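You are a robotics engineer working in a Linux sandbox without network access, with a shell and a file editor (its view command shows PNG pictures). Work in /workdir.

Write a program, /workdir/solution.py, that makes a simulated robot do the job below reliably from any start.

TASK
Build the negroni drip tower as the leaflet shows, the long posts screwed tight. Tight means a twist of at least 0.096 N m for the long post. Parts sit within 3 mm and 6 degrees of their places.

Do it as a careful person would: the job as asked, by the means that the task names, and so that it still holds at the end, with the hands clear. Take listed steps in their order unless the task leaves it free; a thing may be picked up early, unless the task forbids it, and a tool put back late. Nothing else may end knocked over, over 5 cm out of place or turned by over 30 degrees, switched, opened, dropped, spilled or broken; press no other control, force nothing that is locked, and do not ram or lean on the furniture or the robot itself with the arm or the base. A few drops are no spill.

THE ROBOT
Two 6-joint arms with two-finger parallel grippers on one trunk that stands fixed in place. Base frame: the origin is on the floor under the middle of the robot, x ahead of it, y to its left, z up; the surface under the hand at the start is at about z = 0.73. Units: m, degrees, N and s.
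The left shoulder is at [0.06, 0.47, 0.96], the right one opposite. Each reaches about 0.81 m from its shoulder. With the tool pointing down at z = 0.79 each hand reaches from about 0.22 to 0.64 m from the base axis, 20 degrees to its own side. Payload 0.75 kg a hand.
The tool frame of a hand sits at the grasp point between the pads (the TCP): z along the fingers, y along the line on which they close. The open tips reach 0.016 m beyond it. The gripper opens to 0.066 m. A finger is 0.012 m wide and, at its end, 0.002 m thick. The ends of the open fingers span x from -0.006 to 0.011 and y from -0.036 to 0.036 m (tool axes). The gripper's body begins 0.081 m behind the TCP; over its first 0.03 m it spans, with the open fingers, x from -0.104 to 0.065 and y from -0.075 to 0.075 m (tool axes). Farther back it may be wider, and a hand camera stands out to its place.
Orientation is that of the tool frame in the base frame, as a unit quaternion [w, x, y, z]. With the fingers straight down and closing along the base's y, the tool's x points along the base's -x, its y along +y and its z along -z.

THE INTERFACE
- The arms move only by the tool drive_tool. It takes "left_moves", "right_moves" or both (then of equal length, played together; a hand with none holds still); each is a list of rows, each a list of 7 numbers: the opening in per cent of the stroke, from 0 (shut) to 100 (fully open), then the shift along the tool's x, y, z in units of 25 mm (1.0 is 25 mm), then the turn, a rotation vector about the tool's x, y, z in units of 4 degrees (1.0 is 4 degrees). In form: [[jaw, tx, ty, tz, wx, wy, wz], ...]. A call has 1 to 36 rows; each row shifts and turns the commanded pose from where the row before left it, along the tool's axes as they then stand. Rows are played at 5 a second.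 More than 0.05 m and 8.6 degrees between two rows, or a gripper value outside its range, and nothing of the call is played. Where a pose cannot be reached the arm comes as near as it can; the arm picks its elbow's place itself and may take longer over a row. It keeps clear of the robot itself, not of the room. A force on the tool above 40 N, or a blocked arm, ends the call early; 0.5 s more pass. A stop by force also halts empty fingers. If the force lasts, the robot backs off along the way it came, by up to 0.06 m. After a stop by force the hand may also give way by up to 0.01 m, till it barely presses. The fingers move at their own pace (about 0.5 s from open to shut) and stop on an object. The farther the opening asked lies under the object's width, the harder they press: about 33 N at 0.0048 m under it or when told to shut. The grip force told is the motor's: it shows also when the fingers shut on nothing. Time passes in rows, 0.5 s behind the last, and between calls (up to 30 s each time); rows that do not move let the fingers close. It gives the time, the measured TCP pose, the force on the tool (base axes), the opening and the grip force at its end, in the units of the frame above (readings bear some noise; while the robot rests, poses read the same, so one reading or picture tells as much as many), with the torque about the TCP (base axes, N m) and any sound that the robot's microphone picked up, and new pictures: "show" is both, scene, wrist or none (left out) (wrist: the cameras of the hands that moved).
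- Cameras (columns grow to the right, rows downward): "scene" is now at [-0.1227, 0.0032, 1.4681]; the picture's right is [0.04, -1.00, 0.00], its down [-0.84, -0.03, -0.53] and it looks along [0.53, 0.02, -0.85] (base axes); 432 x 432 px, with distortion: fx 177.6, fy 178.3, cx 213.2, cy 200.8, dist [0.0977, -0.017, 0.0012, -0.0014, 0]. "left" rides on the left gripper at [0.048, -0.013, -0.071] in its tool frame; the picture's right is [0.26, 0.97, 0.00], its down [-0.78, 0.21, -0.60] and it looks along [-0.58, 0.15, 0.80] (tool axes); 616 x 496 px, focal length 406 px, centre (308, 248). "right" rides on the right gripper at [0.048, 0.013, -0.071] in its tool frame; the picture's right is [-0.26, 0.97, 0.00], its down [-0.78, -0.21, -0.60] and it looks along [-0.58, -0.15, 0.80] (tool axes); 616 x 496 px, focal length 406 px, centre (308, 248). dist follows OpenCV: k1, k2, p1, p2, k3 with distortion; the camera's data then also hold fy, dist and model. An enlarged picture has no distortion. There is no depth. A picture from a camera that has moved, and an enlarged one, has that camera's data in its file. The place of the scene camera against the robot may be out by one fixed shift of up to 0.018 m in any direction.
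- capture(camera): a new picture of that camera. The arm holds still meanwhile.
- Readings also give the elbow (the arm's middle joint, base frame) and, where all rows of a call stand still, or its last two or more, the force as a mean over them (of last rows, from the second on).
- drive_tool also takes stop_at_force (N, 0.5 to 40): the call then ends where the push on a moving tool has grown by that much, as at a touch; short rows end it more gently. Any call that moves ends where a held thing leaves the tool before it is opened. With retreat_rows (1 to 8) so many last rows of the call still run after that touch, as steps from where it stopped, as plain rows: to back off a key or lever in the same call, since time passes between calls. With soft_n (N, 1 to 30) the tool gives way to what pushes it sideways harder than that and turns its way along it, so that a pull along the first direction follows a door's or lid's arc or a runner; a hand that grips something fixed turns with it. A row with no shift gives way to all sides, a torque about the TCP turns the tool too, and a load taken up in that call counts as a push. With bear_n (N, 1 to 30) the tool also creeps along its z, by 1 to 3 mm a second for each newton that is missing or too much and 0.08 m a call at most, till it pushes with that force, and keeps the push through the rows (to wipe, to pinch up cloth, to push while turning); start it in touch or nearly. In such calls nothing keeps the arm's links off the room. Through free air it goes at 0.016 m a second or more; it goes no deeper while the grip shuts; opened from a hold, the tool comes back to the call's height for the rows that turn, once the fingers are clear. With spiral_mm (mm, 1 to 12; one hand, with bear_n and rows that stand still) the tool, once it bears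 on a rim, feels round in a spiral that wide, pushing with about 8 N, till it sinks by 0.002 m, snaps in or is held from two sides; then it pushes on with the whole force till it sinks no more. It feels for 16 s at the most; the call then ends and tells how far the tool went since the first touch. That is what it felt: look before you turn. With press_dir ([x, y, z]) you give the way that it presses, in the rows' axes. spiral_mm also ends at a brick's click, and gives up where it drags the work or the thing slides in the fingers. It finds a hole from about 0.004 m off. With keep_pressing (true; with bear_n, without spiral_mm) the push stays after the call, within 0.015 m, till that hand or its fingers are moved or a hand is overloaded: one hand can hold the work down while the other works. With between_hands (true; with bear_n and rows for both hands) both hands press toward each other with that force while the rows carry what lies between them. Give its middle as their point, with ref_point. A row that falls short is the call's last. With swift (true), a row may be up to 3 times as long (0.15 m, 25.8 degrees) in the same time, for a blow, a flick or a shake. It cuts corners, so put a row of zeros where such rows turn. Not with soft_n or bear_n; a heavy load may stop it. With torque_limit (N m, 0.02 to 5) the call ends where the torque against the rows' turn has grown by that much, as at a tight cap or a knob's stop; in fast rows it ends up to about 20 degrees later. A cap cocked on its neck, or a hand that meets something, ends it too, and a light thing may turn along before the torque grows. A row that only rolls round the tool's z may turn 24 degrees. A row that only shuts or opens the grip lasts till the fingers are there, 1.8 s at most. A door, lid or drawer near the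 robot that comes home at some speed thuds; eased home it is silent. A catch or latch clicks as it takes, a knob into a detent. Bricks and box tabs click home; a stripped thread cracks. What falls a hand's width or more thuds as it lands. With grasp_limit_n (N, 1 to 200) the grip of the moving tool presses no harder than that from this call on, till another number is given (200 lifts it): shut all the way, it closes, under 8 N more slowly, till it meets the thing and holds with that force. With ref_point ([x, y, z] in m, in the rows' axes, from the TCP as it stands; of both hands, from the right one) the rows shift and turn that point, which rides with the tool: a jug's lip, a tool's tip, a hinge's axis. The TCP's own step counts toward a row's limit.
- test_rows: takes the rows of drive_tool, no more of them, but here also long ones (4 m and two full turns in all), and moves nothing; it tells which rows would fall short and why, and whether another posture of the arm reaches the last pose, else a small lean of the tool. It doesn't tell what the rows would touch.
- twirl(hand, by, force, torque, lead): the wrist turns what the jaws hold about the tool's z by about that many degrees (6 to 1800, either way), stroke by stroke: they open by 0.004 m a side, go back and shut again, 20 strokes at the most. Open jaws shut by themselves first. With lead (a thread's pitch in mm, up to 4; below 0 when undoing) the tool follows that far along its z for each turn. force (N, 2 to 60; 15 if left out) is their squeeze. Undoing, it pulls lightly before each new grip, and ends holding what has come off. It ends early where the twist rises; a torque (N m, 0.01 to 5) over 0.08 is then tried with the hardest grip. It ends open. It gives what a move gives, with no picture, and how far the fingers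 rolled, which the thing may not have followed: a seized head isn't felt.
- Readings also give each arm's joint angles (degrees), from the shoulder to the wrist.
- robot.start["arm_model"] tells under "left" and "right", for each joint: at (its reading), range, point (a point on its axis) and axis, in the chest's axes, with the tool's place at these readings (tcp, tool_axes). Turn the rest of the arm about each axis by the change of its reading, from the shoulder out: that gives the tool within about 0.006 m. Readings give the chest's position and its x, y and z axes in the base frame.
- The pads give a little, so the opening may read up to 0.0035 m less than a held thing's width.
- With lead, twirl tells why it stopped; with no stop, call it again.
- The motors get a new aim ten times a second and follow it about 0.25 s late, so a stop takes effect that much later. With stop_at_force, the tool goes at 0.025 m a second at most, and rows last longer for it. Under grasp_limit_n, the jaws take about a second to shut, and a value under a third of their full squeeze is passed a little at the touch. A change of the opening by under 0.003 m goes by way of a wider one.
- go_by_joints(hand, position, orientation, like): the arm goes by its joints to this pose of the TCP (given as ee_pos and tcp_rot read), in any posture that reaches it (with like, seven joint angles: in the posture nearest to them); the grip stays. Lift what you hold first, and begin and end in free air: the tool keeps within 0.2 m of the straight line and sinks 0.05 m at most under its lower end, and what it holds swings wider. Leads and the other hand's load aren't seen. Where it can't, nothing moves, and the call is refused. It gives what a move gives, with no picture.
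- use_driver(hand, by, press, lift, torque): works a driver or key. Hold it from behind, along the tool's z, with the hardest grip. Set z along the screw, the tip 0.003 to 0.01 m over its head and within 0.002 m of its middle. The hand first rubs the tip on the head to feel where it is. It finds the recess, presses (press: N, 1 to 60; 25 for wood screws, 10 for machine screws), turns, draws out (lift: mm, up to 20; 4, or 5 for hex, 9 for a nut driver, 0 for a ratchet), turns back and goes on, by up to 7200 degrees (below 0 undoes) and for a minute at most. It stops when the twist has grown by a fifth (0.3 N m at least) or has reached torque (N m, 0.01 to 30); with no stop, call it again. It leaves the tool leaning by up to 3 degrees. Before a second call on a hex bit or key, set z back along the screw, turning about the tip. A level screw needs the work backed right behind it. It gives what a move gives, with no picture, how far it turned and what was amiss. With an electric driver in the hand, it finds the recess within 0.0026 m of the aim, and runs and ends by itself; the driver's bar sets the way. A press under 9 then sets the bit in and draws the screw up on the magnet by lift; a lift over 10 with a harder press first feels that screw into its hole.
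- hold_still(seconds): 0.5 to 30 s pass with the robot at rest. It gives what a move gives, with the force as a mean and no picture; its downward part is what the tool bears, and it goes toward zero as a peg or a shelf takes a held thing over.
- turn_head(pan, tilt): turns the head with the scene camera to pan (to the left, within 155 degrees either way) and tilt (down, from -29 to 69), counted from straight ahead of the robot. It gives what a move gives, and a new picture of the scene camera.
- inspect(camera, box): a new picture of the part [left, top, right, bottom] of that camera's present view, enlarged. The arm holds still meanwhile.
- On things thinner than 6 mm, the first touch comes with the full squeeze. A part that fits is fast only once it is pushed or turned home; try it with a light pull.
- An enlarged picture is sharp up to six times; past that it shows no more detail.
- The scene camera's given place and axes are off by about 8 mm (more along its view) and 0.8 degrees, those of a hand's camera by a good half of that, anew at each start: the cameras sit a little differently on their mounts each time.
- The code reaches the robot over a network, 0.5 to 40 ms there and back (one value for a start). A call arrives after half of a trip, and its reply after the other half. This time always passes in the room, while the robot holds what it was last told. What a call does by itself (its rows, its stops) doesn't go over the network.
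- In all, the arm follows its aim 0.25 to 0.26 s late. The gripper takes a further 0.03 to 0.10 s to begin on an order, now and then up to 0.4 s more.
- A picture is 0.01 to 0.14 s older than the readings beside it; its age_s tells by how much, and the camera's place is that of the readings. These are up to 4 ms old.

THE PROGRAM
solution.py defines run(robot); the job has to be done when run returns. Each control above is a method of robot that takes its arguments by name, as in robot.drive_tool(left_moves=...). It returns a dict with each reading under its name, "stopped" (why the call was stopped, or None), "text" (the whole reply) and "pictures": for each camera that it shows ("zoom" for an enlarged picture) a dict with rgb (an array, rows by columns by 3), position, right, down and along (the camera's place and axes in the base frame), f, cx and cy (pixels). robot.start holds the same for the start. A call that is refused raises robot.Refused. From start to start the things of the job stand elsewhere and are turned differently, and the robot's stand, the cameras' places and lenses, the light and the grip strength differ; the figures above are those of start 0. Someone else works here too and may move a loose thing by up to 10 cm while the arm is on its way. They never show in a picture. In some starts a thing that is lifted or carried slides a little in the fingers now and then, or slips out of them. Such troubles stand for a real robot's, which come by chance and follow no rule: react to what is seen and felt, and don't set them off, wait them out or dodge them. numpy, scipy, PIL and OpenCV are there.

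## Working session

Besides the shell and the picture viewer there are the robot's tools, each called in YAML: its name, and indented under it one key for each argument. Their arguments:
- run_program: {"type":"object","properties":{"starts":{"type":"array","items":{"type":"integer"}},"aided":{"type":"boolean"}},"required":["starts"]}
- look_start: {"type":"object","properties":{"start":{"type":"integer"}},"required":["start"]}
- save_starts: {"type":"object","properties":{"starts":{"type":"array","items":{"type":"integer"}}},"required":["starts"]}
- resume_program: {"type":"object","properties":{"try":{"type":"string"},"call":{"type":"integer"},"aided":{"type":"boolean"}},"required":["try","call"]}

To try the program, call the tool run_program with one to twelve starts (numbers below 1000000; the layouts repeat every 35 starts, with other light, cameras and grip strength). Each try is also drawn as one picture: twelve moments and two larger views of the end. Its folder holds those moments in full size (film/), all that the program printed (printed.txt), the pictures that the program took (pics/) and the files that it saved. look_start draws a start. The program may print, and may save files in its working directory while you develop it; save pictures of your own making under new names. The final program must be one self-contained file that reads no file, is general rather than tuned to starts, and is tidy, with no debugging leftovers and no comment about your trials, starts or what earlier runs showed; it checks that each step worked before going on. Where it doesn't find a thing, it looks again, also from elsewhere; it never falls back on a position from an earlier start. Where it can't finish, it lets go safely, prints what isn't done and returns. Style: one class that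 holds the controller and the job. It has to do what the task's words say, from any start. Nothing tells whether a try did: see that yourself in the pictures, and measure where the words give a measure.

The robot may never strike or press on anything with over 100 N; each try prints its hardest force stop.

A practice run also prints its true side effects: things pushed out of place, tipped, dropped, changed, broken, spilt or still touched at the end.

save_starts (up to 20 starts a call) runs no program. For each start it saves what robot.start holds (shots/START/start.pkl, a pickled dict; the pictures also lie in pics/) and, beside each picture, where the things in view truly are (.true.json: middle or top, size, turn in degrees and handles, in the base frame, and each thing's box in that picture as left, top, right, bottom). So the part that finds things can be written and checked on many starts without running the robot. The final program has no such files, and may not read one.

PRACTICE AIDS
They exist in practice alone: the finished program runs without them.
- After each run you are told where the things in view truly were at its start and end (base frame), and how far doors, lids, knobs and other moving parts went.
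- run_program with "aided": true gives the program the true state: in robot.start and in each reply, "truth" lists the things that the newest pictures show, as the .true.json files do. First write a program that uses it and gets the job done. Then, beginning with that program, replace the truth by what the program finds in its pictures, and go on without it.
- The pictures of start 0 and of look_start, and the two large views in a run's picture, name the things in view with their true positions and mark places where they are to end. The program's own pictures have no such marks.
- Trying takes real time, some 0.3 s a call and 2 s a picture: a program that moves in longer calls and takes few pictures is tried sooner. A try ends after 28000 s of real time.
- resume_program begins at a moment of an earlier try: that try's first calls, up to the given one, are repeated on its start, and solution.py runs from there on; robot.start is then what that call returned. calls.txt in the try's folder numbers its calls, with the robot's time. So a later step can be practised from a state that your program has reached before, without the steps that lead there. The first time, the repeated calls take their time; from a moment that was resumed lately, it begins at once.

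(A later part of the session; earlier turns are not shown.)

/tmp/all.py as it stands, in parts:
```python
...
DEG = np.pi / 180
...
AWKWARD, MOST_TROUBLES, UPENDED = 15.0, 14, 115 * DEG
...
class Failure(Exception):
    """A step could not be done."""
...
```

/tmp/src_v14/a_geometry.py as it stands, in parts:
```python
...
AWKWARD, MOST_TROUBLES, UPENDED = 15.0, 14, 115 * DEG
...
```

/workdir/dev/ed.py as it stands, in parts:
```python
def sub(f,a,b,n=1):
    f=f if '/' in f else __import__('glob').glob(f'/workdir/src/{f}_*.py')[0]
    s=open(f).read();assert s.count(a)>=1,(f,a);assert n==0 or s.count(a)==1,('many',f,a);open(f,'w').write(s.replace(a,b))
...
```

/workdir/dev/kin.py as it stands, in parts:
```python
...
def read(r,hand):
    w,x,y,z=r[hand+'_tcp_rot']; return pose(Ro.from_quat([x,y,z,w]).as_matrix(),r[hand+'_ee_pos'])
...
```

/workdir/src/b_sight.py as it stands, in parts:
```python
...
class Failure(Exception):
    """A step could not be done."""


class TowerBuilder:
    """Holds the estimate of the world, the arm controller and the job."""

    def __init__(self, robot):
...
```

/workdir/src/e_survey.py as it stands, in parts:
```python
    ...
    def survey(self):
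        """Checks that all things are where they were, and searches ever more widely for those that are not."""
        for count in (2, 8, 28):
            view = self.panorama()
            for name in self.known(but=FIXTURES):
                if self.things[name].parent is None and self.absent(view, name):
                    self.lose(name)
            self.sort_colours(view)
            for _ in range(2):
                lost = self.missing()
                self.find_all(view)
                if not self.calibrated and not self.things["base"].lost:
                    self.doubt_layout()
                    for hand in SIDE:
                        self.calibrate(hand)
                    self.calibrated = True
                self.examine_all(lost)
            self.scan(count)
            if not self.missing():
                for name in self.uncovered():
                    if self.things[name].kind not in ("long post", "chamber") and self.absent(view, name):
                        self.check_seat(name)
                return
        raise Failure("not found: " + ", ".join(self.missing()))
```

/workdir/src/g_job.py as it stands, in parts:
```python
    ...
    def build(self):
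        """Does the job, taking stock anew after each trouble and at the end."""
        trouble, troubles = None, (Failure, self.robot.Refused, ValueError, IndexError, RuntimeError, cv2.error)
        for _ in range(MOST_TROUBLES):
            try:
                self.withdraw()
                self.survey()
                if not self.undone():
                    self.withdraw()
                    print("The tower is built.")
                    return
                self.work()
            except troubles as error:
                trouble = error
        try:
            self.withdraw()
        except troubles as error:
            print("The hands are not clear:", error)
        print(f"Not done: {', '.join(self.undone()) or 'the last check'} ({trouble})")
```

```bash
cd /workdir && cat > /tmp/e.py <<'EOF'
exec(open('/workdir/dev/ed.py').read())
sub('b','''    """A step could not be done."""
''','''    """A step could not be done."""


class NotFound(Failure):
    """A thing has not turned up in a search of the whole table."""
''')
sub('e','raise Failure("not found: "','raise NotFound("not found: "')
sub('g','''        trouble, troubles = None, (Failure, self.robot.Refused, ValueError, IndexError, RuntimeError, cv2.error)
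        for _ in range(MOST_TROUBLES):
            try:
''','''        trouble, troubles = None, (Failure, self.robot.Refused, ValueError, IndexError, RuntimeError, cv2.error)
        vain_searches = 0
        for _ in range(MOST_TROUBLES):
            try:
''')
sub('g','''                trouble = error
''','''                trouble = error
                vain_searches += isinstance(error, NotFound)
                if vain_searches == MOST_SEARCHES:
                    break
''')
EOF
python3 /tmp/e.py; grep -n "MOST_TROUBLES" src/*.py; cat src/a_geometry.py
```

```text
src/a_geometry.py:442:AWKWARD, MOST_TROUBLES, UPENDED = 15.0, 14, 115 * DEG
src/g_job.py:323:        for _ in range(MOST_TROUBLES):
"""Builds the negroni drip tower.

Lengths are in millimetres and angles in radians unless a name says otherwise.
Poses are 4 x 4 matrices. One Kalman filter holds the errors of the arms and
cameras together with the poses of all things; it is fed by fitting the outlines
of the known shapes to the pictures.
"""
import itertools
from contextlib import suppress
from copy import copy
from types import SimpleNamespace as Record

import cv2
import numpy as np
from scipy.linalg import block_diag
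from scipy.spatial import ConvexHull
from scipy.spatial.transform import Rotation

DEG = np.pi / 180
TABLE = 730.0
SIDE = {"left": -1, "right": 1}
OTHER = {"left": "right", "right": "left"}
UP = np.array([0.0, 0.0, 1.0])
WORKSPACE = np.array([*itertools.product((190, 820), (-690, 560), (TABLE, TABLE + 60)), (880, 0, TABLE + 280)])
EDGE, BRIGHT_LINE, DARK_LINE = range(3)
LINE_WIDTH, CLOSE_UP, TILE = 1.5, 2.3, 0.22
BACK, LIFT, HOVER = 58.0, 36.0, 22.0
IN_HAND = [0.3 * DEG, 1.0 * DEG, 0.3 * DEG, 0.8, 0.25, 0.8]
SLID = [0.6 * DEG, 11 * DEG, 0.6 * DEG, 3.0, 0.3, 3.5]
CREPT, PUSHED = [0, 0, 0.3 * DEG, 0.5, 0.5, 0], [0, 0, 3 * DEG, 7, 7, 0]
JITTER = [0.06 * DEG] * 3 + [0.2] * 3
MODEL_ERROR = [0.1 * DEG] * 3 + [0.12] * 3


# ---------------------------------------------------------------- geometry

def pose(rotation=np.eye(3), position=(0, 0, 0)):
    result = np.eye(4)
    result[:3, :3], result[:3, 3] = rotation, position
    return result


def shift(x=0.0, y=0.0, z=0.0):
    return pose(position=(x, y, z))


def turn(axis, angle):
    """A rotation about the x, y or z axis (0, 1, 2)."""
    i, j = (axis + 1) % 3, (axis + 2) % 3
    result = np.eye(4)
    result[i, i] = result[j, j] = np.cos(angle)
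    result[j, i] = np.sin(angle)
    result[i, j] = -result[j, i]
    return result


def nudge(vector):
    """The pose given by a rotation vector and a shift."""
    return pose(cv2.Rodrigues(np.asarray(vector[:3], float))[0], vector[3:])


def inverse(frame):
    return pose(frame[:3, :3].T, -frame[:3, :3].T @ frame[:3, 3])


def apply(frame, points):
    return np.asarray(points) @ frame[:3, :3].T + frame[:3, 3]


def adjoint(frame):
    """Turns a small nudge in this frame's axes into a twist of the world."""
    rotation, (x, y, z) = frame[:3, :3], frame[:3, 3]
    result = np.zeros((6, 6))
    result[:3, :3] = result[3:, 3:] = rotation
    result[3:, :3] = np.array([[0, -z, y], [z, 0, -x], [-y, x, 0]]) @ rotation
    return result


def rotation_between(a, b):
    """The rotation vector, in world axes, that takes pose a to pose b."""
    return Rotation.from_matrix(b[:3, :3] @ a[:3, :3].T).as_rotvec()


def between(a, b, part):
    step = Rotation.from_rotvec(rotation_between(a, b) * part).as_matrix()
    return pose(step @ a[:3, :3], a[:3, 3] + part * (b[:3, 3] - a[:3, 3]))


def norm(vectors):
    return np.linalg.norm(vectors, axis=-1)


def unit(vectors):
    return vectors / np.maximum(norm(vectors), 1e-9)[..., None]


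def wrap(angle, period=2 * np.pi):
    return (angle + period / 2) % period - period / 2


def yaw_of(frame):
    return np.arctan2(frame[1, 0], frame[0, 0])


def tilt_of(frame):
    return np.arccos(np.clip(frame[2, 2], -1, 1))


def cloud(points):
    """Points with the ball that holds them."""
    centre = (points.min(0) + points.max(0)) / 2
    return Record(points=points, centre=centre, radius=norm(points - centre).max())


def hull(points):
    """A convex body: its corners, their ball and its bounding planes."""
    points = np.array(points, float)
    outside = ConvexHull(points)
    body = cloud(points[outside.vertices])
    body.planes = np.unique(outside.equations.round(4), axis=0)
    return body


def surround(clouds):
    return Record(clouds=clouds, centres=np.array([c.centre for c in clouds]), radii=np.array([c.radius for c in clouds]))


def body_gaps(body, frame, around):
    """Distances from a convex body at this pose to the clouds near it; the first is the least."""
    near = norm(around.centres - apply(frame, body.centre)) < around.radii + body.radius + 60
    normals = body.planes[:, :3] @ frame[:3, :3].T
    limits = (body.planes[:, 3] - normals @ frame[:3, 3])[:, None]
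    return sorted((normals @ around.clouds[n].points.T + limits).max(0).min() for n in np.flatnonzero(near)) or [99.0]


def cuboid(xs, ys, zs):
    return hull(list(itertools.product(xs, ys, zs)))


# ---------------------------------------------------------------- the arms

REACH = 199.7
SHOULDER = {hand: shift(60, -470 * side, 960) for hand, side in SIDE.items()}
JOINT_LOW = np.array([-100, -95, 24, -115, 14, -168]) * DEG
JOINT_HIGH = np.array([100, 68, 165, 115, 120, 168]) * DEG
PARKED = np.array([-5, -21, 114, 0, 87, 0]) * DEG
LEVERS = np.array([520, 520, 400, 150, 210, 100])
OPEN = 66.0
PAD_X, PAD_TIP = 3.5, 16.0
FINGERS = [hull([(x, side * y, z) for z, xs, ys in ((16, (-2, 9), (0, 2)), (-35, (-22, 23), (3, 24.5)),
                                                    (-50, (-27, 28), (5, 28)), (-72, (-19, 20), (7, 29)))
                 for x in xs for y in ys]) for side in (-1, 1)]
HAND = [hull([(x, y, z) for z, xs in ((-71, (-19, 20)), (-81, (-30, 30)), (-114, (-30, 30))) for x in xs for y in (-76, 76)]),
        cuboid((-104, -30), (-25, 25), (-140, -79)), cuboid((30, 63), (-28, 28), (-100, -66)),
        cuboid((-32, 32), (-38, 38), (-215, -114))]
FOREARM = cuboid((-32, 32), (-42, 42), (-25, 325))
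UPPER_ARM = cuboid((-35, 90), (-50, 50), (0, 335))
PLATE_FRONT, PLATE_TOP = 180.0, 835.0
PLATE = cuboid((-100, PLATE_FRONT), (-600, 600), (790, PLATE_TOP))
CAMERA_ON_HAND = {hand: turn(2, side * 14.85 * DEG) @ shift(49.7, 0, -71) @ turn(1, -36.64 * DEG) @ turn(2, np.pi / 2)
                  for hand, side in SIDE.items()}


def links(hand, q):
    """The frames behind each of the six joints; the last is the tool's."""
    side = SIDE[hand]
    steps = (SHOULDER[hand] @ turn(2, side * q[0]), turn(1, q[1]), shift(60, 0, 300) @ turn(1, q[2]),
             shift(z=300) @ turn(2, side * q[3]), turn(1, q[4]), shift(z=REACH) @ turn(2, side * q[5]))
    return list(itertools.accumulate(steps, np.matmul))


def joints_for(hand, tool):
    """Joint angles, elbow up, that come as near to this tool pose as the arm's length allows."""
    side = SIDE[hand]
    wrist = tool[:3, 3] - REACH * tool[:3, 2] - SHOULDER[hand][:3, 3]
    upper, lower, crank = np.hypot(60, 300), 300.0, np.arctan2(60, 300)
    bend = np.arccos(np.clip((wrist @ wrist - upper ** 2 - lower ** 2) / (2 * upper * lower), -1, 1))
    bearing = np.arctan2(wrist[1], wrist[0])
    line = np.arctan2(np.hypot(wrist[0], wrist[1]), wrist[2])
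    shoulder = line - np.arctan2(lower * np.sin(bend), upper + lower * np.cos(bend)) - crank
    rest = (turn(2, bearing) @ turn(1, shoulder + bend + crank)).T @ tool
    return np.array([side * bearing, shoulder, bend + crank, side * np.arctan2(rest[1, 2], rest[0, 2]),
                     np.arccos(np.clip(rest[2, 2], -1, 1)), side * np.arctan2(rest[2, 1], -rest[2, 0])])


def from_shoulder(hand, points):
    """The level distance and the bearing of points from an arm's shoulder."""
    x, y, _ = (points - SHOULDER[hand][:3, 3]).T
    return np.hypot(x, y), np.arctan2(y, x)


def joint_lag(q):
    """How far each joint comes to rest from its command after moving down (first row) or up."""
    reach = 306 * np.sin(q[1] + 0.2) + 300 * np.sin(q[1] + q[2]) + 50 * np.sin(q[1] + q[2] + q[4])
    return np.array([[0.12, 0.0043 * reach - 0.15, 0.95, 0.24, 0.3, 0.08],
                     [-0.13, 0.0006 * reach - 0.03, 0.03, -0.2, -0.24, -0.1]]) * DEG


def joint_room(q):
    """How far the nearest joint is from the end of its usable range."""
    return min((q - JOINT_LOW).min(), (JOINT_HIGH - q).min())


def opening_for(width):
    return min(width + 15, OPEN)


# ---------------------------------------------------------------- shapes

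GRID = 0.25


def turned(profile, creases=(), bands=(), rims=(), shoulder=(), frame=np.eye(4)):
    """A solid of revolution with its visible circles (radius, height).

    Glass has painted bands, rims that show from afar as dark lines on the near side or all round,
    and perhaps a shoulder whose contour shows from above.
    """
    profile = np.array(profile, float)
    radius, height = profile.max(0)
    section = np.vstack([profile, profile[::-1] * (-1, 1)])
    filled = np.zeros((int((height + 16) / GRID), int((radius + 16) / GRID)), np.uint8)
    cv2.fillPoly(filled, [np.round((section + 8) / GRID).astype(np.int32)], 1)
    field = (cv2.distanceTransform(1 - filled, cv2.DIST_L2, 3) - cv2.distanceTransform(filled, cv2.DIST_L2, 3)) * GRID
    return Record(round=True, profile=profile, creases=creases, bands=bands, rims=rims, shoulder=shoulder,
                  field=field, frame=frame)


def board(length, width, height, holes=(), frame=np.eye(4)):
    """A box lying along x, with holes (x, radius, chamfer) along its middle line."""
    return Record(round=False, size=np.array([length, width, height], float), holes=holes, bands=(), frame=frame)


def ring(radius, height, step, x=0.0):
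    angles = np.linspace(0, 2 * np.pi, max(10, int(2 * np.pi * radius / step)), endpoint=False)
    cos, sin = np.cos(angles), np.sin(angles)
    return np.c_[x + radius * cos, radius * sin, 0 * cos + height], np.c_[-sin, cos, 0 * cos]


def stroke(start, end, step):
    start, end = np.array(start, float), np.array(end, float)
    count = max(1, int(norm(end - start) / step))
    parts = (np.arange(count)[:, None] + 0.5) / count
    return start + parts * (end - start), np.tile(unit(end - start), (count, 1))


def turned_edges(piece, eye, step, close):
    """Yields points, tangents and the look of the piece's edges, as seen from the eye."""
    profile, glass = piece.profile, bool(piece.bands)
    normals = unit(np.diff(profile, axis=0)[:, ::-1] * (1, -1))
    distance, bearing = np.hypot(eye[0], eye[1]), np.arctan2(eye[1], eye[0])

    def facing(normal, points):
        outward = unit(points * (1, 1, 0))
        return ((normal[0] * outward + normal[1] * UP) * unit(eye - points)).sum(1)

    def near_side(radius, height, whole=False):
        points, tangents = ring(radius, height, step)
        near = (facing((1, 0), points) > 0) | whole
        return points[near], tangents[near]

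    side_on = eye[2] - profile[:, 1].max() / 2 < 0.45 * distance
    end_on = distance - profile[:, 0].max() < 0.24 * (eye[2] - 30)
    for radius, height in () if end_on and piece.shoulder else piece.bands:
        for depth in (0, 2) if close else (1.0 if side_on else 0.5,):
            yield *near_side(radius, height - depth), EDGE if close else BRIGHT_LINE
    for radius, height, whole in piece.rims if not close else ():
        yield *near_side(radius, height, whole and not side_on), DARK_LINE
    for radius, height in piece.creases if close or not glass else ():
        yield *ring(radius, height, step), EDGE
    for k, ((r0, z0), (r1, z1), normal) in enumerate(zip(profile, profile[1:], normals)):
        if r0 > 0 and not glass and (r0, z0) not in piece.creases or end_on and (r0, z0) in piece.shoulder:
            points, tangents = ring(r0, z0, step)
            sides = facing(normals[k - 1], points), facing(normal, points)
            underside = min(normals[k - 1][1], normal[1]) < -0.9 and not glass
            outline = (np.maximum(*sides) > 0) & ((np.minimum(*sides) < 0) | underside)
            yield points[outline], tangents[outline], EDGE
        if normal[0] > 0.3 and z1 - z0 > 2.5 and (not glass or side_on or close and z1 > 25):
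            cosine = (r0 - normal[1] / normal[0] * (eye[2] - z0)) / max(distance, 1e-6)
            spacing = step * (1.5 if glass and not side_on else 0.7)
            for angle in bearing + np.arccos(cosine) * np.array([-1, 1]) if abs(cosine) < 1 else ():
                cos, sin = np.cos(angle), np.sin(angle)
                yield *stroke((r0 * cos, r0 * sin, z0), (r1 * cos, r1 * sin, z1), spacing), EDGE


def board_edges(piece, eye, step, close):
    length, width, height = piece.size
    corners = np.array([(1, 1), (-1, 1), (-1, -1), (1, -1)]) * (length / 2, width / 2)
    seen = [eye[1] > width / 2, eye[0] < -length / 2, eye[1] < -width / 2, eye[0] > length / 2]
    for k in range(4):
        a, b = corners[k], corners[(k + 1) % 4]
        yield *stroke((*a, height), (*b, height), step * min(1, 1.5 * norm(b - a) / length)), EDGE
        if seen[k]:
            yield *stroke((*a, 0), (*b, 0), 2 * step), EDGE
        if seen[k] != seen[k - 1]:
            yield *stroke((*a, 0), (*a, height), step), EDGE
    for x, radius, chamfer in piece.holes if eye[2] > height else ():
        yield *ring(radius + chamfer, height, step * (1.6 if radius > 15 else 0.5 if close else 0.7), x), EDGE


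def distance_to(piece, points):
    """Signed distance from points (in the piece's frame) to the piece; only small values are exact."""
    if piece.round:
        rows, columns = piece.field.shape
        row = np.clip((points[..., 2] + 8) / GRID + 0.5, 0, rows - 1).astype(int)
        column = np.minimum((np.hypot(points[..., 0], points[..., 1]) + 8) / GRID + 0.5, columns - 1).astype(int)
        return piece.field[row, column]
    result = (np.abs(points - (0, 0, piece.size[2] / 2)) - piece.size / 2).max(-1)
    for x, radius, _ in piece.holes:
        result = np.maximum(result, radius - np.hypot(points[..., 0] - x, points[..., 1]))
    return result


def skin(piece, step=5.0):
    """Points spread over the piece's outside."""
    if piece.round:
        top = int(piece.profile[:, 1].argmax()) + 2
        outer = piece.profile[:top]
        levels = [a + t * (b - a) for a, b in zip(outer, outer[1:])
                  for t in np.linspace(0, 1, int(norm(b - a) / step) + 1, endpoint=False)] + [outer[-1]]
        points = np.vstack([ring(radius, height, step)[0] for radius, height in levels])
    else:
        spacing = step * (1.4 if piece.size.max() < 260 else 3)
        axes = [np.linspace(0, 1, int(size / spacing) + 2) for size in piece.size]
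        grid = np.array(list(itertools.product(*axes)))
        points = (grid[((grid == 0) | (grid == 1)).any(1)] - (0.5, 0.5, 0)) * piece.size
    return apply(piece.frame, points)


def leanings(profile):
    """The tilts at which a turned thing can lie: those of the long edges of its section's hull."""
    section = np.vstack([profile, profile * (-1, 1)])
    corners = section[ConvexHull(section).vertices]
    edges = np.roll(corners, -1, axis=0) - corners
    return sorted(np.arctan2(dz, dr) for dr, dz in edges if dz >= 0 and np.hypot(dr, dz) > 12 and (dz > 0 or dr < 0))


def shape(material, *pieces, grips=()):
    """A thing's shape. A grip is (width, lowest height for the fingertips, top of the gripped band).

    A turned thing that stands on its head is gripped at its widest band, with the heights counted from the head.
    """
    result, first = cloud(np.vstack([skin(piece) for piece in pieces])), pieces[0]
    result.pieces, result.grips, result.height = pieces, grips, result.points[:, 2].max()
    result.material, result.round, result.glass = material, first.round, material == "glass"
    result.leanings, result.rests, result.head_grips, result.least_support = [], [], [], 0.3 if result.glass else 0.42
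    if first.round:
        radii, heights = first.profile[first.profile[:, 0] == first.profile[:, 0].max()].T
        result.leanings, result.band = leanings(first.profile), (heights.min(), heights.max())
        result.rests = sorted({*result.leanings, np.pi / 2})
        result.head_grips = [(2 * radii[0], result.height - heights.max() + 1, result.height - heights.min(), True)]
    result.size_error = 0.2 / (grips[0][0] if grips else 2 * result.radius)
    local = apply(inverse(first.frame), result.points)
    face = result.points if first.round else result.points[(local[:, 2] > first.size[2] - 0.1)
                                                           & (distance_to(first, local - UP) < 0)]
    if material == "steel":
        face = np.vstack([ring(radius, result.height - sunk, 4)[0] for radius, sunk in ((24, 0), (9, 7), (4, 7))])
    if material == "paper":
        face = face[face[:, 2] < 60]
    result.level = face[:, 2].mean()
    result.inside = (face + 0.15 * (face.mean(0) - face))[np.random.default_rng(0).permutation(len(face))[:60]]
    result.body = hull(np.vstack([ring(1.05 * r, z, 99)[0] for r, z in first.profile]) if first.round else result.points)
    return result


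def resting(form, tilt, yaw):
    """The pose of a thing that rests on the plane z = 0 with its middle over the origin."""
    frame = turn(2, yaw) @ turn(1, -tilt)
    return shift(*-apply(frame, form.centre)[:2], -apply(frame, form.points)[:, 2].min()) @ frame


# Ranges of brightness and of the two colour differences, counted from those of the table.
MATERIALS = {
    "table": [((-1.2, -0.14, -0.14), (0.5, 0.12, 0.12))],
    "paper": [((0.05, 0.2, -0.1), (1.2, 0.45, 0.14))],
    "china": [((0.35, 0.2, -0.12), (1.5, 0.42, 0.12))],
    "steel": [((-0.7, 0.3, -0.05), (0.55, 0.5, 0.18)), ((-0.35, 0.92, 0.55), (0.4, 1.5, 1.2))],
    "pale wood": [((-0.05, 0.55, 0.38), (0.7, 0.76, 0.7))],
    "dark wood": [((-1.3, 0.68, 0.25), (-0.08, 1.02, 0.7))],
    "brass": [((-1.3, 0.2, 0.65), (0.2, 0.75, 1.7)), ((-1.6, 0.75, 1.0), (0.0, 1.4, 1.9))],
    "copper": [((-1.8, 0.9, 0.55), (-0.3, 2.4, 1.2))],
}
# The share of its outline that has to show before a stray part counts as found.
CLEAR = {"china": 0.76, "pale wood": 0.67, "dark wood": 0.6, "copper": 0.55, "steel": 0.3, "brass": 0.3, "glass": 0.0}

SPAN = 66.0
SHAPES = {
    "base": shape("dark wood", board(200, 120, 26, [(-SPAN, 4.2, 0.6), (0, 28, 0.5), (SPAN, 4.2, 0.6)])),
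    "dark shelf": shape("dark wood", board(168, 54, 10, [(-SPAN, 5.5, 0.7), (0, 18, 0.7), (SPAN, 5.5, 0.7)]),
                        grips=[(54, -3, 10)]),
    "pale shelf": shape("pale wood", board(168, 54, 10, [(-SPAN, 5.5, 0.7), (0, 7, 0.7), (SPAN, 5.5, 0.7)]),
                        grips=[(54, -3, 10)]),
    "long post": shape("dark wood", turned(
        [(0, 0), (4, 0), (4, 12), (10.3, 12), (10.3, 124), (5, 124), (5, 147.5), (3, 150), (0, 150)],
        [(10.3, 12), (10.3, 124), (3, 150)]), grips=[(20.6, 88, 124)]),
    "short post": shape("dark wood", turned(
        [(0, 16), (5, 16), (5, 0), (10.3, 0), (10.3, 76), (5, 76), (5, 95.5), (3, 98), (0, 98)],
        [(10.3, 0), (10.3, 17), (10.3, 76), (3, 98)]), grips=[(20.6, 24, 60)]),
    "finial": shape("brass", turned(
        [(0, 13), (5, 13), (5, 0), (9, 0), (9, 19.5), (6.7, 24), (3, 26), (0, 26)], [(9, 0)]), grips=[(18, 4, 19.5)]),
    "funnel": shape("copper", turned(
        [(0, 0), (8, 0), (8, 16), (15.5, 16), (15.5, 31.5), (15, 32), (12.5, 32), (12.5, 20), (5, 18), (5, 5), (0, 5)],
        [(15.5, 31.5), (12.5, 32), (5, 18)]), grips=[(31, 18, 31.5)]),
    "basket": shape("steel", turned(
        [(0, 0), (20, 0), (20, 27), (23.7, 27), (23.7, 36.5), (23.2, 37), (17.5, 37), (16, 35.5), (16, 28), (0, 28)],
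        [(23.7, 36.5), (17.5, 37)]), grips=[(47.4, 29.5, 36.5)]),
    "spreader": shape("china", turned(
        [(0, 0), (15.5, 0), (15.5, 6), (23.5, 6), (23.5, 14), (22.5, 15), (0, 15)], [(23.5, 14)]), grips=[(47, 8, 14)]),
    "valve": shape("brass", turned(
        [(0, 0), (3, 0), (6.5, 6), (6.5, 20), (14.7, 20), (14.7, 42.3), (14, 43), (12.5, 43), (10.5, 41), (10.5, 30), (0, 30)],
        [(14.7, 42.3), (10.5, 41)]), turned(
        [(0, 0), (2, 0), (2, 7), (4.3, 7), (4.3, 10.3), (0, 10.3)], [(4.3, 10.3)],
        frame=shift(14.5, 0, 24) @ turn(1, np.pi / 2)), grips=[(29.4, 30, 42)]),
    "lid": shape("dark wood", turned(
        [(0, 0), (23.5, 0), (23.5, 6), (27.7, 6), (27.7, 11), (26.7, 12), (7, 12), (7, 24.5), (5.5, 26), (0, 26)],
        [(27.7, 11), (7, 12), (7, 24.5)]), grips=[(14, 14.5, 24.5)]),
    "flask": shape("glass", turned(
        [(0, 0), (27, 0), (27, 40), (24, 48), (12, 56), (12, 66), (9, 66), (0, 60)], [(12, 66), (9.5, 66)],
        [(27.2, 17.6), (27.2, 27.6), (27.2, 37.6)], [(10.5, 66, True)], [(27, 0), (27, 40), (24, 48)]),
        grips=[(54, 16, 40), (24, 57, 66)]),
    "chamber": shape("glass", turned(
        [(0, 0), (17.5, 0), (17.5, 21), (24, 21), (24, 57), (21, 57), (21, 22), (0, 22)], [(24, 57), (21, 57)],
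        [(24.2, 34.5), (24.2, 46.5)], [(22.5, 57, True), (23.5, 23, False), (17, 23, True)]), grips=[(48, 33, 57)]),
    "reservoir": shape("glass", turned(
        [(0, 0), (10, 0), (10, 13), (27, 24), (27, 61), (24, 61), (24, 25), (0, 15)], [(27, 61), (24, 61)],
        [(27.2, 34.5), (27.2, 43.5), (27.2, 52.5)], [(25.5, 61, True), (26.5, 25, False)]), grips=[(54, 34, 61)]),
    "rack": shape("pale wood", board(230, 60, 22)),
    "long block": shape("pale wood", board(240, 70, 28, [(-85, 8.5, 0), (-10, 18, 0), (75, 10.5, 0)])),
    "small block": shape("pale wood", board(60, 60, 28, [(0, 8, 0)])),
    "shelf rest": shape("pale wood", *(board(14, 168, 14, frame=shift(x)) for x in (-40, 40)), board(66, 14, 8)),
    "leaflet": shape("paper", board(424, 304, 4, frame=turn(0, 60 * DEG) @ shift(y=152))),
}

# The leaflet's steps: each part with its seat on the base (x, z), and how deep it goes in.
SEATS = {"long post 1": (-SPAN, 20, 6), "long post 2": (SPAN, 20, 6), "flask": (0, 20, 6), "funnel": (0, 70, 16),
         "dark shelf": (0, 138, 26), "chamber": (0, 127, 21), "basket": (0, 157, 27), "spreader": (0, 188, 6),
         "short post 1": (-SPAN, 148, 16), "short post 2": (SPAN, 148, 16), "pale shelf": (0, 224, 22),
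         "finial 1": (-SPAN, 234, 12), "finial 2": (SPAN, 234, 12), "valve": (0, 215, 19), "reservoir": (0, 244, 13),
         "lid": (0, 297.5, 7)}
SCREWED_HOME, RAIL, RECESS = 14.0, 14.0, 20.0
STROKE, SNUG, TIGHT = 300 * DEG, 0.1, 0.14
AWKWARD, MOST_TROUBLES, UPENDED = 15.0, 14, 115 * DEG
SHELVES = ("dark shelf", "pale shelf")
RACKED = {"long post 1": (-90, 10), "long post 2": (-30, 10), "short post 1": (30, 22), "short post 2": (90, 22)}
SHAPES["full rack"] = shape("pale wood", *SHAPES["rack"].pieces, *(
    Record(**vars(SHAPES[name[:-2]].pieces[0]) | {"frame": shift(x, 0, z)}) for name, (x, z) in RACKED.items()))
FIXTURES = ("leaflet", "rack", "shelf rest", "long block", "small block")
TIPPY, ON_VALVE = ("reservoir", "valve", "funnel"), ("reservoir", "lid")
```

```bash
cd /workdir && cat > /tmp/e.py <<'EOF'
exec(open('/workdir/dev/ed.py').read())
sub('a','AWKWARD, MOST_TROUBLES, UPENDED = 15.0, 14, 115 * DEG','AWKWARD, UPENDED = 15.0, 115 * DEG\nMOST_TROUBLES, MOST_SEARCHES = 14, 3')
EOF
python3 /tmp/e.py; cat src/b_sight.py; python3 dev/lint.py
```

```text
# ---------------------------------------------------------------- pictures

def project(view, camera, points):
    local = (points - camera[:3, 3]) @ camera[:3, :3]
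    return local[..., :2] / np.maximum(local[..., 2:], 1.0) * view.f + view.centre


def colours(rgb):
    """Logarithmic brightness, two colour differences and the blue channel, lightly smoothed."""
    log = cv2.GaussianBlur(np.log(rgb.astype(np.float32) + 12), (0, 0), 0.8)
    red, green, blue = cv2.split(log)
    return cv2.merge([(red + green + blue) / 3, 1.8 * (red - green), 1.2 * ((red + green) / 2 - blue), blue])


def sample(image, pixels, mode=cv2.INTER_LINEAR):
    pixels = pixels.astype(np.float32)
    return cv2.remap(image, pixels[..., 0], pixels[..., 1], mode, borderMode=cv2.BORDER_REPLICATE)


def edge_maps(image, scale, looks):
    """For each look and each of eight directions, how clearly such an edge or line crosses each pixel."""
    dx, dy = (cv2.Sobel(image[..., :3], cv2.CV_32F, *order, scale=0.25) for order in ((1, 0), (0, 1)))
    xx, xy, yy = (dx * dx).sum(2), (dx * dy).sum(2), (dy * dy).sum(2)
    blue, reach = cv2.GaussianBlur(image[..., 3], (0, 0), 0.5), LINE_WIDTH * scale / 2 + 1.6
    maps = []
    for look in range(looks):
        planes = []
        for angle in np.arange(8) * np.pi / 8:
            cos, sin = np.cos(angle), np.sin(angle)
            if look == EDGE:
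                planes.append(np.sqrt(np.maximum(xx * cos * cos + 2 * xy * cos * sin + yy * sin * sin, 0)))
            else:
                line = blue if look == BRIGHT_LINE else -blue
                sides = [cv2.warpAffine(line, np.float32([[1, 0, way * cos], [0, 1, way * sin]]), line.shape[::-1],
                                        borderMode=cv2.BORDER_REPLICATE) for way in (-reach, reach)]
                planes.append(line - np.maximum(*sides))
        maps += [np.maximum(planes[k] - 0.7 * np.maximum(planes[k - 4], 0), 0) for k in range(8)]
    return [(m * m / (m * m + 0.07 ** 2)).astype(np.float32) for m in maps]


def spread(maps, radius):
    """The maps widened by a radius in pixels, less their local mean so that clutter does not score."""
    result = []
    for plane in maps:
        if radius >= 2:
            plane = cv2.dilate(cv2.blur(plane, (2, 2)), np.ones((int(radius) + 1,) * 2, np.uint8))
        size = int(6 * radius + 7) | 1
        result.append(cv2.GaussianBlur(plane, (0, 0), 0.6 * radius) - 0.8 * cv2.blur(plane, (size, size)))
    return np.array(result)


def map_index(normals, looks):
    return np.round(np.arctan2(normals[:, 1], normals[:, 0]) / (np.pi / 8)).astype(int) % 8 + 8 * looks


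def find_edges(image, pixels, normals, looks, scale, window):
    """For each outline point: the offset along its normal of the likeliest edge, and that edge's strength."""
    flank = int(round(LINE_WIDTH * min(scale, CLOSE_UP) + 3.2))
    offsets = np.arange(-2 * window - flank, 2 * window + flank + 1) / 2
    along = normals[:, ::-1] * (1, -1)
    line = pixels[:, None] + offsets[:, None] * normals[:, None]
    profile = sum(sample(image, line + way * along[:, None]) for way in (-1.4, 0, 1.4)) / 3
    slope = norm(profile[:, flank + 2:2 - flank, :3] - profile[:, flank - 2:-2 - flank, :3])
    blue = cv2.GaussianBlur(profile[..., 3], (7, 1), 1.0) * np.where(looks == DARK_LINE, -1, 1)[:, None]
    ridge = blue[:, flank:-flank] - np.maximum(blue[:, :-2 * flank], blue[:, 2 * flank:])
    noise = np.percentile(slope, 25, axis=1, keepdims=True)
    strength = np.where(looks[:, None] == EDGE, slope, ridge) - np.minimum(noise, 1.5 * np.median(noise)) + 0.012
    offsets = offsets[flank:-flank]
    peaks = (strength[:, 1:-1] >= strength[:, :-2]) & (strength[:, 1:-1] >= strength[:, 2:])
    merit = peaks * np.minimum(strength[:, 1:-1], 0.25) * np.exp(-(offsets[1:-1] / window) ** 2)
    row, best = np.arange(len(pixels)), merit.argmax(1) + 1
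    before, top, after = (strength[row, best + k] for k in (-1, 0, 1))
    fine = np.clip(0.5 * (before - after) / np.minimum(before - 2 * top + after, -1e-6), -1, 1)
    return offsets[best] + fine / 2, top * peaks[row, best - 1]


def behind(body, eye, points, margin):
    """Whether the sight lines from the eye to the points (in the body's frame) pass through the convex body."""
    start = body.planes[:, :3] @ eye + body.planes[:, 3] - margin
    rate = (points - eye) @ body.planes[:, :3].T
    crossing = -start / np.where(np.abs(rate) < 1e-9, 1e-9, rate)
    enter = np.where(rate < 0, crossing, 0).max(1)
    leave = np.where(rate >= 0, crossing, 1).min(1)
    return enter < leave


def material_maps(image):
    """For each material, how well each pixel's colour suits it."""
    pixels = image[::4, ::4, :3].reshape(-1, 3)
    pixels = pixels[pixels[:, 0] > np.percentile(pixels[:, 0], 90) - 1.0]
    greenest = np.median(pixels[pixels[:, 1] <= np.percentile(pixels[:, 1], 15)], axis=0)
    colour = image[..., :3] - np.median(pixels[norm((pixels - greenest)[:, 1:]) < 0.12], axis=0)
    maps = {name: np.max([np.clip(1 - np.maximum(np.float32(low) - colour, colour - np.float32(high)).max(2) / 0.08, 0, 1)
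                          for low, high in ranges], axis=0) for name, ranges in MATERIALS.items()}
    blue = image[..., 3]
    lines = blue - cv2.morphologyEx(blue, cv2.MORPH_OPEN, np.ones((5, 5), np.uint8))
    colourless = (colour[..., 1] < 0.55) & (colour[..., 2] < 0.35)
    maps["glass"] = cv2.dilate(np.clip(lines / 0.05 - 1, 0, 1) * colourless, np.ones((5, 5), np.uint8))
    return maps


def mean_support(support, unseen):
    return np.mean([value for value in support.values() if value is not None] or [unseen])


class Failure(Exception):
    """A step could not be done."""


class NotFound(Failure):
    """A thing has not turned up in a search of the whole table."""


class TowerBuilder:
    """Holds the estimate of the world, the arm controller and the job."""

    def __init__(self, robot):
        self.robot = robot
        self.random = np.random.default_rng(0)
        self.mean, self.covariance = np.zeros(0), np.zeros((0, 0))
        self.things, self.arms = {}, {}
        self.scene = Record(mount=self.new_state([1.0 * DEG] * 3 + [11.0] * 3), given=np.eye(4))
        for hand in SIDE:
            self.arms[hand] = Record(
                offsets=self.new_state(np.array([1.6, 0.5, 0.5, 4.2, 2.0, 3.3]) * DEG),
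                stand=self.new_state([0.4 * DEG, 0.4 * DEG, 0, 7.0, 7.0, 2.5]),
                mount=self.new_state([0.35 * DEG] * 3 + [4.5, 4.5, 6.0]), jitter=self.new_state(JITTER),
                exact=False, held=None, width=0.0, jaw=OPEN, bias=np.zeros((2, 6)), way=np.zeros(6, int))
        for name in ("base", *FIXTURES, *SEATS):
            kind = "full rack" if name == "rack" else name.rstrip(" 12")
            self.things[name] = Record(kind=kind, shape=SHAPES[kind], index=self.new_state(np.zeros(6)),
                                       frame=np.eye(4), parent=None, lost=True, hints=[], decoys=[],
                                       tight=False, reseated=0)
        self.table_rays = self.site = self.label_side = None
        self.calibrated = False
        self.take(robot.start)
        for arm in self.arms.values():
            arm.command = arm.read

    # ------------------------------------------------------------ the estimate

    def new_state(self, deviations):
        """Adds unknowns to the filter and gives their indices."""
        index = np.arange(len(self.mean), len(self.mean) + len(deviations))
        self.mean = np.pad(self.mean, (0, len(index)))
        self.covariance = np.pad(self.covariance, (0, len(index)))
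        self.forget(index, deviations)
        return index

    def forget(self, index, deviations):
        self.mean[index] = self.covariance[index, :] = self.covariance[:, index] = 0
        self.covariance[index, index] = np.square(deviations)

    def fade(self, index, deviations, kept):
        """Keeps only a part of what is known of these unknowns."""
        self.mean[index] *= kept
        self.covariance[index, :] *= kept
        self.covariance[:, index] *= kept
        self.covariance[index, index] += (1 - kept ** 2) * np.square(deviations)

    def put(self, name, frame, deviations, parent=None, pivot=None):
        """Starts a thing afresh at a pose within its parent: the world (None), a hand or another thing.

        The deviations are turns about the pivot and shifts, both in the parent's axes.
        """
        thing = self.things[name]
        thing.frame, thing.parent, thing.lost = frame, parent, False
        self.forget(thing.index, np.zeros(6))
        self.doubt(name, deviations, pivot)

    def doubt(self, name, deviations, pivot=None):
        """Adds to the uncertainty of a thing's pose."""
        thing = self.things[name]
        pivot = apply(thing.frame, thing.shape.centre) if pivot is None else pivot
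        ways = adjoint(inverse(thing.frame) @ shift(*pivot)) * deviations
        self.covariance[np.ix_(thing.index, thing.index)] += ways @ ways.T

    def doubt_layout(self):
        """Lets all things shift and turn together with the scene camera, which alone has placed them so far."""
        twists = adjoint(shift(*self.scene.given[:3, 3])) * [0, 0, 0.6 * DEG, 12, 12, 0]
        ways = np.zeros((len(self.mean), 6))
        for index, frame in [(self.scene.mount, self.scene.given), *((t.index, t.frame) for t in self.things.values())]:
            ways[index] = adjoint(inverse(frame)) @ twists
        self.covariance += ways @ ways.T

    def saved(self):
        return self.mean.copy(), self.covariance.copy(), {name: copy(thing) for name, thing in self.things.items()}

    def restore(self, state):
        self.mean, self.covariance = state[0].copy(), state[1].copy()
        for name, thing in state[2].items():
            vars(self.things[name]).update(vars(thing))

    def locate(self, name):
        """The true pose of a hand's tool or of a thing, and how it twists with the unknowns."""
        change = np.zeros((6, len(self.mean)))
        if name is None:
            return np.eye(4), change
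        if name in SIDE:
            return self.locate_tool(name, self.arms[name].q)
        thing = self.things[name]
        parent, change = self.locate(thing.parent)
        change[:, thing.index] = adjoint(parent @ thing.frame)
        return parent @ thing.frame @ nudge(self.mean[thing.index]), change

    def stand_error(self, hand):
        """The small motion by which a whole arm sits off its given place."""
        return SHOULDER[hand] @ nudge(self.mean[self.arms[hand].stand]) @ inverse(SHOULDER[hand])

    def locate_tool(self, hand, q):
        arm, side, stand = self.arms[hand], SIDE[hand], self.stand_error(hand)
        frames = [stand @ frame for frame in links(hand, q + self.mean[arm.offsets])]
        change = np.zeros((6, len(self.mean)))
        for index, frame, axis in zip(arm.offsets, frames, (2, 1, 1, 2, 1, 2)):
            change[:, index] = adjoint(frame)[:, axis] * (side if axis == 2 else 1)
        change[:, arm.stand] = adjoint(SHOULDER[hand])
        change[:, arm.jitter] = adjoint(frames[-1])
        return frames[-1] @ nudge(self.mean[arm.jitter]), change

    def where(self, name):
        return self.locate(name)[0]

    def locate_camera(self, camera, q=None):
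        if camera == "scene":
            nominal, change, index = self.scene.given, self.locate(None)[1], self.scene.mount
        else:
            tool, change = self.locate_tool(camera, self.arms[camera].q if q is None else q)
            nominal, index = tool @ CAMERA_ON_HAND[camera], self.arms[camera].mount
        change[:, index] = adjoint(nominal)
        return nominal @ nudge(self.mean[index]), change

    def take(self, reply):
        """Takes over the readings of a reply, and gives views of its pictures."""
        for hand, arm in self.arms.items():
            if hand + "_ee_pos" in reply:
                rotation = Rotation.from_quat(np.roll(reply[hand + "_tcp_rot"], -1)).as_matrix()
                arm.read = pose(rotation, 1000 * np.array(reply[hand + "_ee_pos"]))
                arm.q = joints_for(hand, arm.read)
                arm.gap, arm.squeeze = 1000 * reply[hand + "_finger_gap"], reply[hand + "_finger_force"]
                arm.force, arm.torque = np.array(reply[hand + "_force"]), np.array(reply[hand + "_torque"])
        return {camera: self.view_of(camera, picture) for camera, picture in reply.get("pictures", {}).items()
                if camera != "zoom"}

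    def view_of(self, camera, picture):
        axes = Rotation.from_matrix(np.array([picture[key] for key in ("right", "down", "along")]).T).as_matrix()
        if camera == "scene":
            self.scene.given = pose(axes, 1000 * np.array(picture["position"]))
        else:
            arm = self.arms[camera]
            arm.read = pose(axes @ CAMERA_ON_HAND[camera][:3, :3].T, arm.read[:3, 3])
            arm.q = joints_for(camera, arm.read)
        return Record(camera=camera, rgb=picture["rgb"], image=colours(picture["rgb"]), f=picture["f"],
                      centre=np.array([picture["cx"], picture["cy"]]) - 0.5)

    # ------------------------------------------------------------ fitting shapes to pictures

    def bodies(self, hand, q=None, gap=None):
        """The convex bodies of an arm with their frames: fingers, hand, forearm, upper arm."""
        arm = self.arms[hand]
        q, gap = arm.q if q is None else q, arm.gap if gap is None else gap
        stand = self.stand_error(hand)
        frames = [stand @ frame for frame in links(hand, q + self.mean[arm.offsets])]
        tool = frames[-1]
        return ([(finger, tool @ shift(y=side * gap / 2)) for finger, side in zip(FINGERS, (-1, 1))]
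                + [(body, tool) for body in HAND] + [(FOREARM, frames[3] @ shift(z=-300)), (UPPER_ARM, frames[1])])

    def screened(self, eye, points, name):
        """Which points of a thing lie behind the thing itself, and which behind other things."""
        by_itself, by_others = np.zeros(len(points), bool), behind(PLATE, eye, points, 3.0)
        rays = unit(eye - points)
        for other, thing in self.things.items():
            if thing.shape.glass or thing.lost and other != name:
                continue
            frame, result = self.where(other), by_itself if other == name else by_others
            offset = apply(frame, thing.shape.centre) - points
            nearest = (offset * rays).sum(1)
            radius = thing.shape.radius + 1
            close = ~result & (nearest > -radius) & (norm(offset - nearest[:, None] * rays) < radius)
            if close.any():
                first = np.maximum(nearest[close] - radius, 0.9 if other == name else 3.0)
                depths = first[:, None] + np.linspace(0, 1, 56) ** 1.3 * (nearest[close] + radius - first)[:, None]
                probes = points[close, None] + depths[..., None] * rays[close, None]
                for piece in thing.shape.pieces:
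                    inside = distance_to(piece, apply(inverse(frame @ piece.frame), probes)).min(1)
                    result[close] |= inside < (-0.4 if other == name else 0.4)
        return by_itself, by_others

    def hidden(self, view, eye, points, name):
        """The same, with the arms among the other things."""
        by_itself, by_others = self.screened(eye, points, name)
        for hand in SIDE:
            own = hand == view.camera
            for body, frame in self.bodies(hand)[:2 if own else None]:
                back = inverse(frame)
                by_others |= behind(body, apply(back, eye), apply(back, points), 1.0 if own else 3.0)
        return by_itself, by_others

    def in_view(self, view, name):
        shape = self.things[name].shape
        camera = self.locate_camera(view.camera)[0]
        local = apply(inverse(camera) @ self.where(name), shape.points[::7])
        pixels = project(view, np.eye(4), local)
        return ((pixels > 0) & (pixels < view.image.shape[1::-1]) & (local[:, 2:] > 20)).all(1).sum() > 2

    def outline(self, view, name, occlusion=True):
        """Points on the visible edges of a thing, in its own frame, with their tangents."""
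        thing, camera = self.things[name], self.locate_camera(view.camera)[0]
        frame, eye = self.where(name), camera[:3, 3]
        scale = view.f / norm(apply(frame, thing.shape.centre) - eye)
        step = max(3.0 / scale, thing.shape.radius / 28, 1.2)
        parts = []
        for piece in thing.shape.pieces:
            edges = turned_edges if piece.round else board_edges
            for points, tangents, look in edges(piece, apply(inverse(frame @ piece.frame), eye), step, scale > CLOSE_UP):
                parts.append(np.c_[apply(piece.frame, points), tangents @ piece.frame[:3, :3].T,
                                   np.full(len(points), look)])
        parts, share = np.vstack(parts), 1.0
        if occlusion:
            world = apply(frame, parts[:, :3])
            pixels = project(view, camera, world)
            keep = (pixels > 3).all(1) & (pixels < np.array(view.image.shape[1::-1]) - 4).all(1)
            by_itself, by_others = self.hidden(view, eye, world, name)
            keep &= ((world - eye) @ camera[:3, 2] > 20) & ~by_itself & ~by_others
            parts, share = parts[keep], keep.sum() / max((~by_itself).sum(), 1)
        return Record(name=name, points=parts[:, :3], tangents=parts[:, 3:6], looks=parts[:, 6].astype(int),
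                      scale=scale, share=share)

    def trace(self, view, outline):
        """An outline's pixels and normals, their motion with a nudge of the thing, and that nudge's unknowns."""
        camera, camera_change = self.locate_camera(view.camera)
        frame, change = self.locate(outline.name)
        relative = inverse(camera) @ frame
        local = apply(relative, outline.points)
        lens = np.zeros((len(local), 2, 3))
        lens[:, 0, 0] = lens[:, 1, 1] = 1
        lens[:, :, 2] = -local[:, :2] / local[:, 2:]
        lens = lens * (view.f / local[:, 2])[:, None, None] @ relative[:3, :3]
        tangents = unit(np.einsum("nij,nj->ni", lens, outline.tangents))
        arms = outline.points - self.things[outline.name].shape.centre
        motion = np.concatenate([np.cross(arms[:, None], lens), lens], axis=2)
        centre = frame @ shift(*self.things[outline.name].shape.centre)
        return Record(pixels=local[:, :2] / local[:, 2:] * view.f + view.centre, normals=tangents[:, ::-1] * (1, -1),
                      motion=motion, change=adjoint(inverse(centre)) @ (change - camera_change),
                      eye=apply(inverse(centre), camera[:3, 3]))

    def search(self, view, outlines, most):
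        """Moves the estimate, within its uncertainty and so many pixels, to where the outlines best meet the picture's edges."""
        traces = [self.trace(view, outline) for outline in outlines]
        change = np.vstack([trace.change for trace in traces])
        variances, ways = np.linalg.eigh(change @ self.covariance @ change.T)
        ways = ways[:, variances > 1e-12] / np.sqrt(variances[variances > 1e-12])
        states = self.covariance @ change.T @ ways
        stride = 1 + sum(len(outline.points) for outline in outlines) // 400
        moves = np.vstack([trace.motion @ (trace.change @ states) for trace in traces])[::stride]
        pixels = np.vstack([trace.pixels for trace in traces])[::stride]
        planes = np.concatenate([map_index(trace.normals, outline.looks)
                                 for trace, outline in zip(traces, outlines)])[::stride]
        _, sizes, axes = np.linalg.svd(moves.reshape(-1, moves.shape[2]) / np.sqrt(len(moves)), full_matrices=False)
        if sizes[0] < 0.7:
            return
        axes, sizes = axes[sizes > 0.3], sizes[sizes > 0.3]
        axes, sizes = axes * np.minimum(most / sizes, 1)[:, None], np.minimum(sizes, most)
        moves, states = (moves @ axes.T).astype(np.float32), states @ axes.T
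        margin = 3.5 * norm(sizes) + 20
        low = np.maximum(pixels.min(0) - margin, 0).astype(int)
        high = np.minimum(pixels.max(0) + margin, view.image.shape[1::-1]).astype(int)
        maps = edge_maps(view.image[low[1]:high[1], low[0]:high[0]], min(outlines[0].scale, CLOSE_UP), planes.max() // 8 + 1)
        radius = 2.0 ** np.clip(np.round(np.log2(sizes[0] / 5)), 0, 3)
        guesses = self.random.normal(size=(int(np.clip(400 * sizes[0], 1000, 9000)), len(sizes))) * 1.25
        guesses[0] = 0
        while radius >= 1:
            field = np.pad(spread(maps, radius), ((0, 0), (1, 1), (1, 1)))
            for reach in (1.0, 0.6, 0.35):
                at = (pixels - low + 1.5).astype(np.float32) + np.tensordot(guesses.astype(np.float32), moves, (1, 2))
                at = np.clip(at, 0, high - low + 1).astype(np.int32)
                scores = field[planes, at[..., 1], at[..., 0]].mean(1) - 0.003 * (guesses ** 2).sum(1)
                best = guesses[np.argsort(-scores)[:int(20 * radius)]]
                steps = self.random.normal(size=(900, len(sizes))) * np.minimum(reach * radius * 1.3 / sizes, 0.7)
                guesses = np.vstack([best, best[self.random.integers(len(best), size=900)] + steps])
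            radius /= 2
        self.mean = self.mean + states @ best[0]

    def refine(self, view, outlines, prior, window):
        """One step of the filter from the edges near the outlines. Gives the covariance and each one's support."""
        changes, weights, pulls, support = [], [], [], {}
        for outline in outlines:
            trace = self.trace(view, outline)
            offsets, strength = find_edges(view.image, trace.pixels, trace.normals, outline.looks,
                                           outline.scale, window + int(outline.scale / 3))
            tolerance = max(0.3 * window, 0.25 * outline.scale)
            weight = np.clip((strength - 0.025) / 0.05, 0, 1) / (1 + (offsets / tolerance) ** 2) ** 2
            support[outline.name] = np.mean((strength > 0.04) & (np.abs(offsets) < max(1.1, 0.45 * outline.scale)))
            weight *= min(1.0, 80 / len(weight)) / max(0.6, 0.2 * outline.scale) ** 2
            rows = np.einsum("ni,nij->nj", trace.normals, trace.motion)
            information = rows.T @ (rows * weight[:, None])
            depth_error = np.r_[0, 0, 0, trace.eye * self.things[outline.name].shape.size_error]
            model_error = np.diag(np.square(MODEL_ERROR)) + np.outer(depth_error, depth_error)
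            floor = np.linalg.inv(np.eye(6) + information @ model_error)
            changes.append(trace.change)
            weights.append(floor @ information)
            pulls.append(floor @ rows.T @ (weight * offsets))
        change, weight = np.vstack(changes), block_diag(*weights)
        gain = self.covariance @ change.T @ np.linalg.inv(np.eye(len(change))
                                                          + weight @ change @ self.covariance @ change.T)
        self.mean = prior + gain @ (np.concatenate(pulls) + weight @ change @ (self.mean - prior))
        covariance = self.covariance - gain @ weight @ change @ self.covariance
        return (covariance + covariance.T) / 2, support

    def keep_above_table(self, name):
        """Where a fit has left a loose thing sunk in the table, lifts it the way that its pose is least sure."""
        thing = self.things[name]
        for _ in range(3 if thing.parent is None and name in SEATS else 0):
            frame, change = self.locate(name)
            points = apply(frame, thing.shape.points)
            lowest = points[points[:, 2].argmin()]
            rise = np.r_[np.cross(lowest, UP), UP] @ change[:, thing.index]
            way = self.covariance[np.ix_(thing.index, thing.index)] @ rise
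            self.mean[thing.index] += way * max(TABLE - lowest[2], 0) / (rise @ way + 0.1)

    def observe(self, view, names, least=0.42, most=99.0):
        """Fits things to a view together. Gives their support: None where too little of them can be seen."""
        prior = self.mean.copy()

        def outlines_of(names):
            outlines = (self.outline(view, name) for name in names if self.in_view(view, name))
            return [outline for outline in outlines if len(outline.points) >= 22]

        outlines = outlines_of(names)
        result = dict.fromkeys(names)
        if outlines:
            self.search(view, outlines, most)
            outlines = outlines_of(names)
        while outlines:
            for window in (3, 3, 2, 2):
                covariance, support = self.refine(view, outlines, prior, window)
            result.update(support)
            if min(support.values()) >= least:
                self.covariance = covariance
                for outline in outlines:
                    self.keep_above_table(outline.name)
                return result
            outlines = [outline for outline in outlines if support[outline.name] >= least]
        self.mean = prior
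        return result
undefined set()
no attr set() unused methods set()
unused top set() lines 2451 long 0
```

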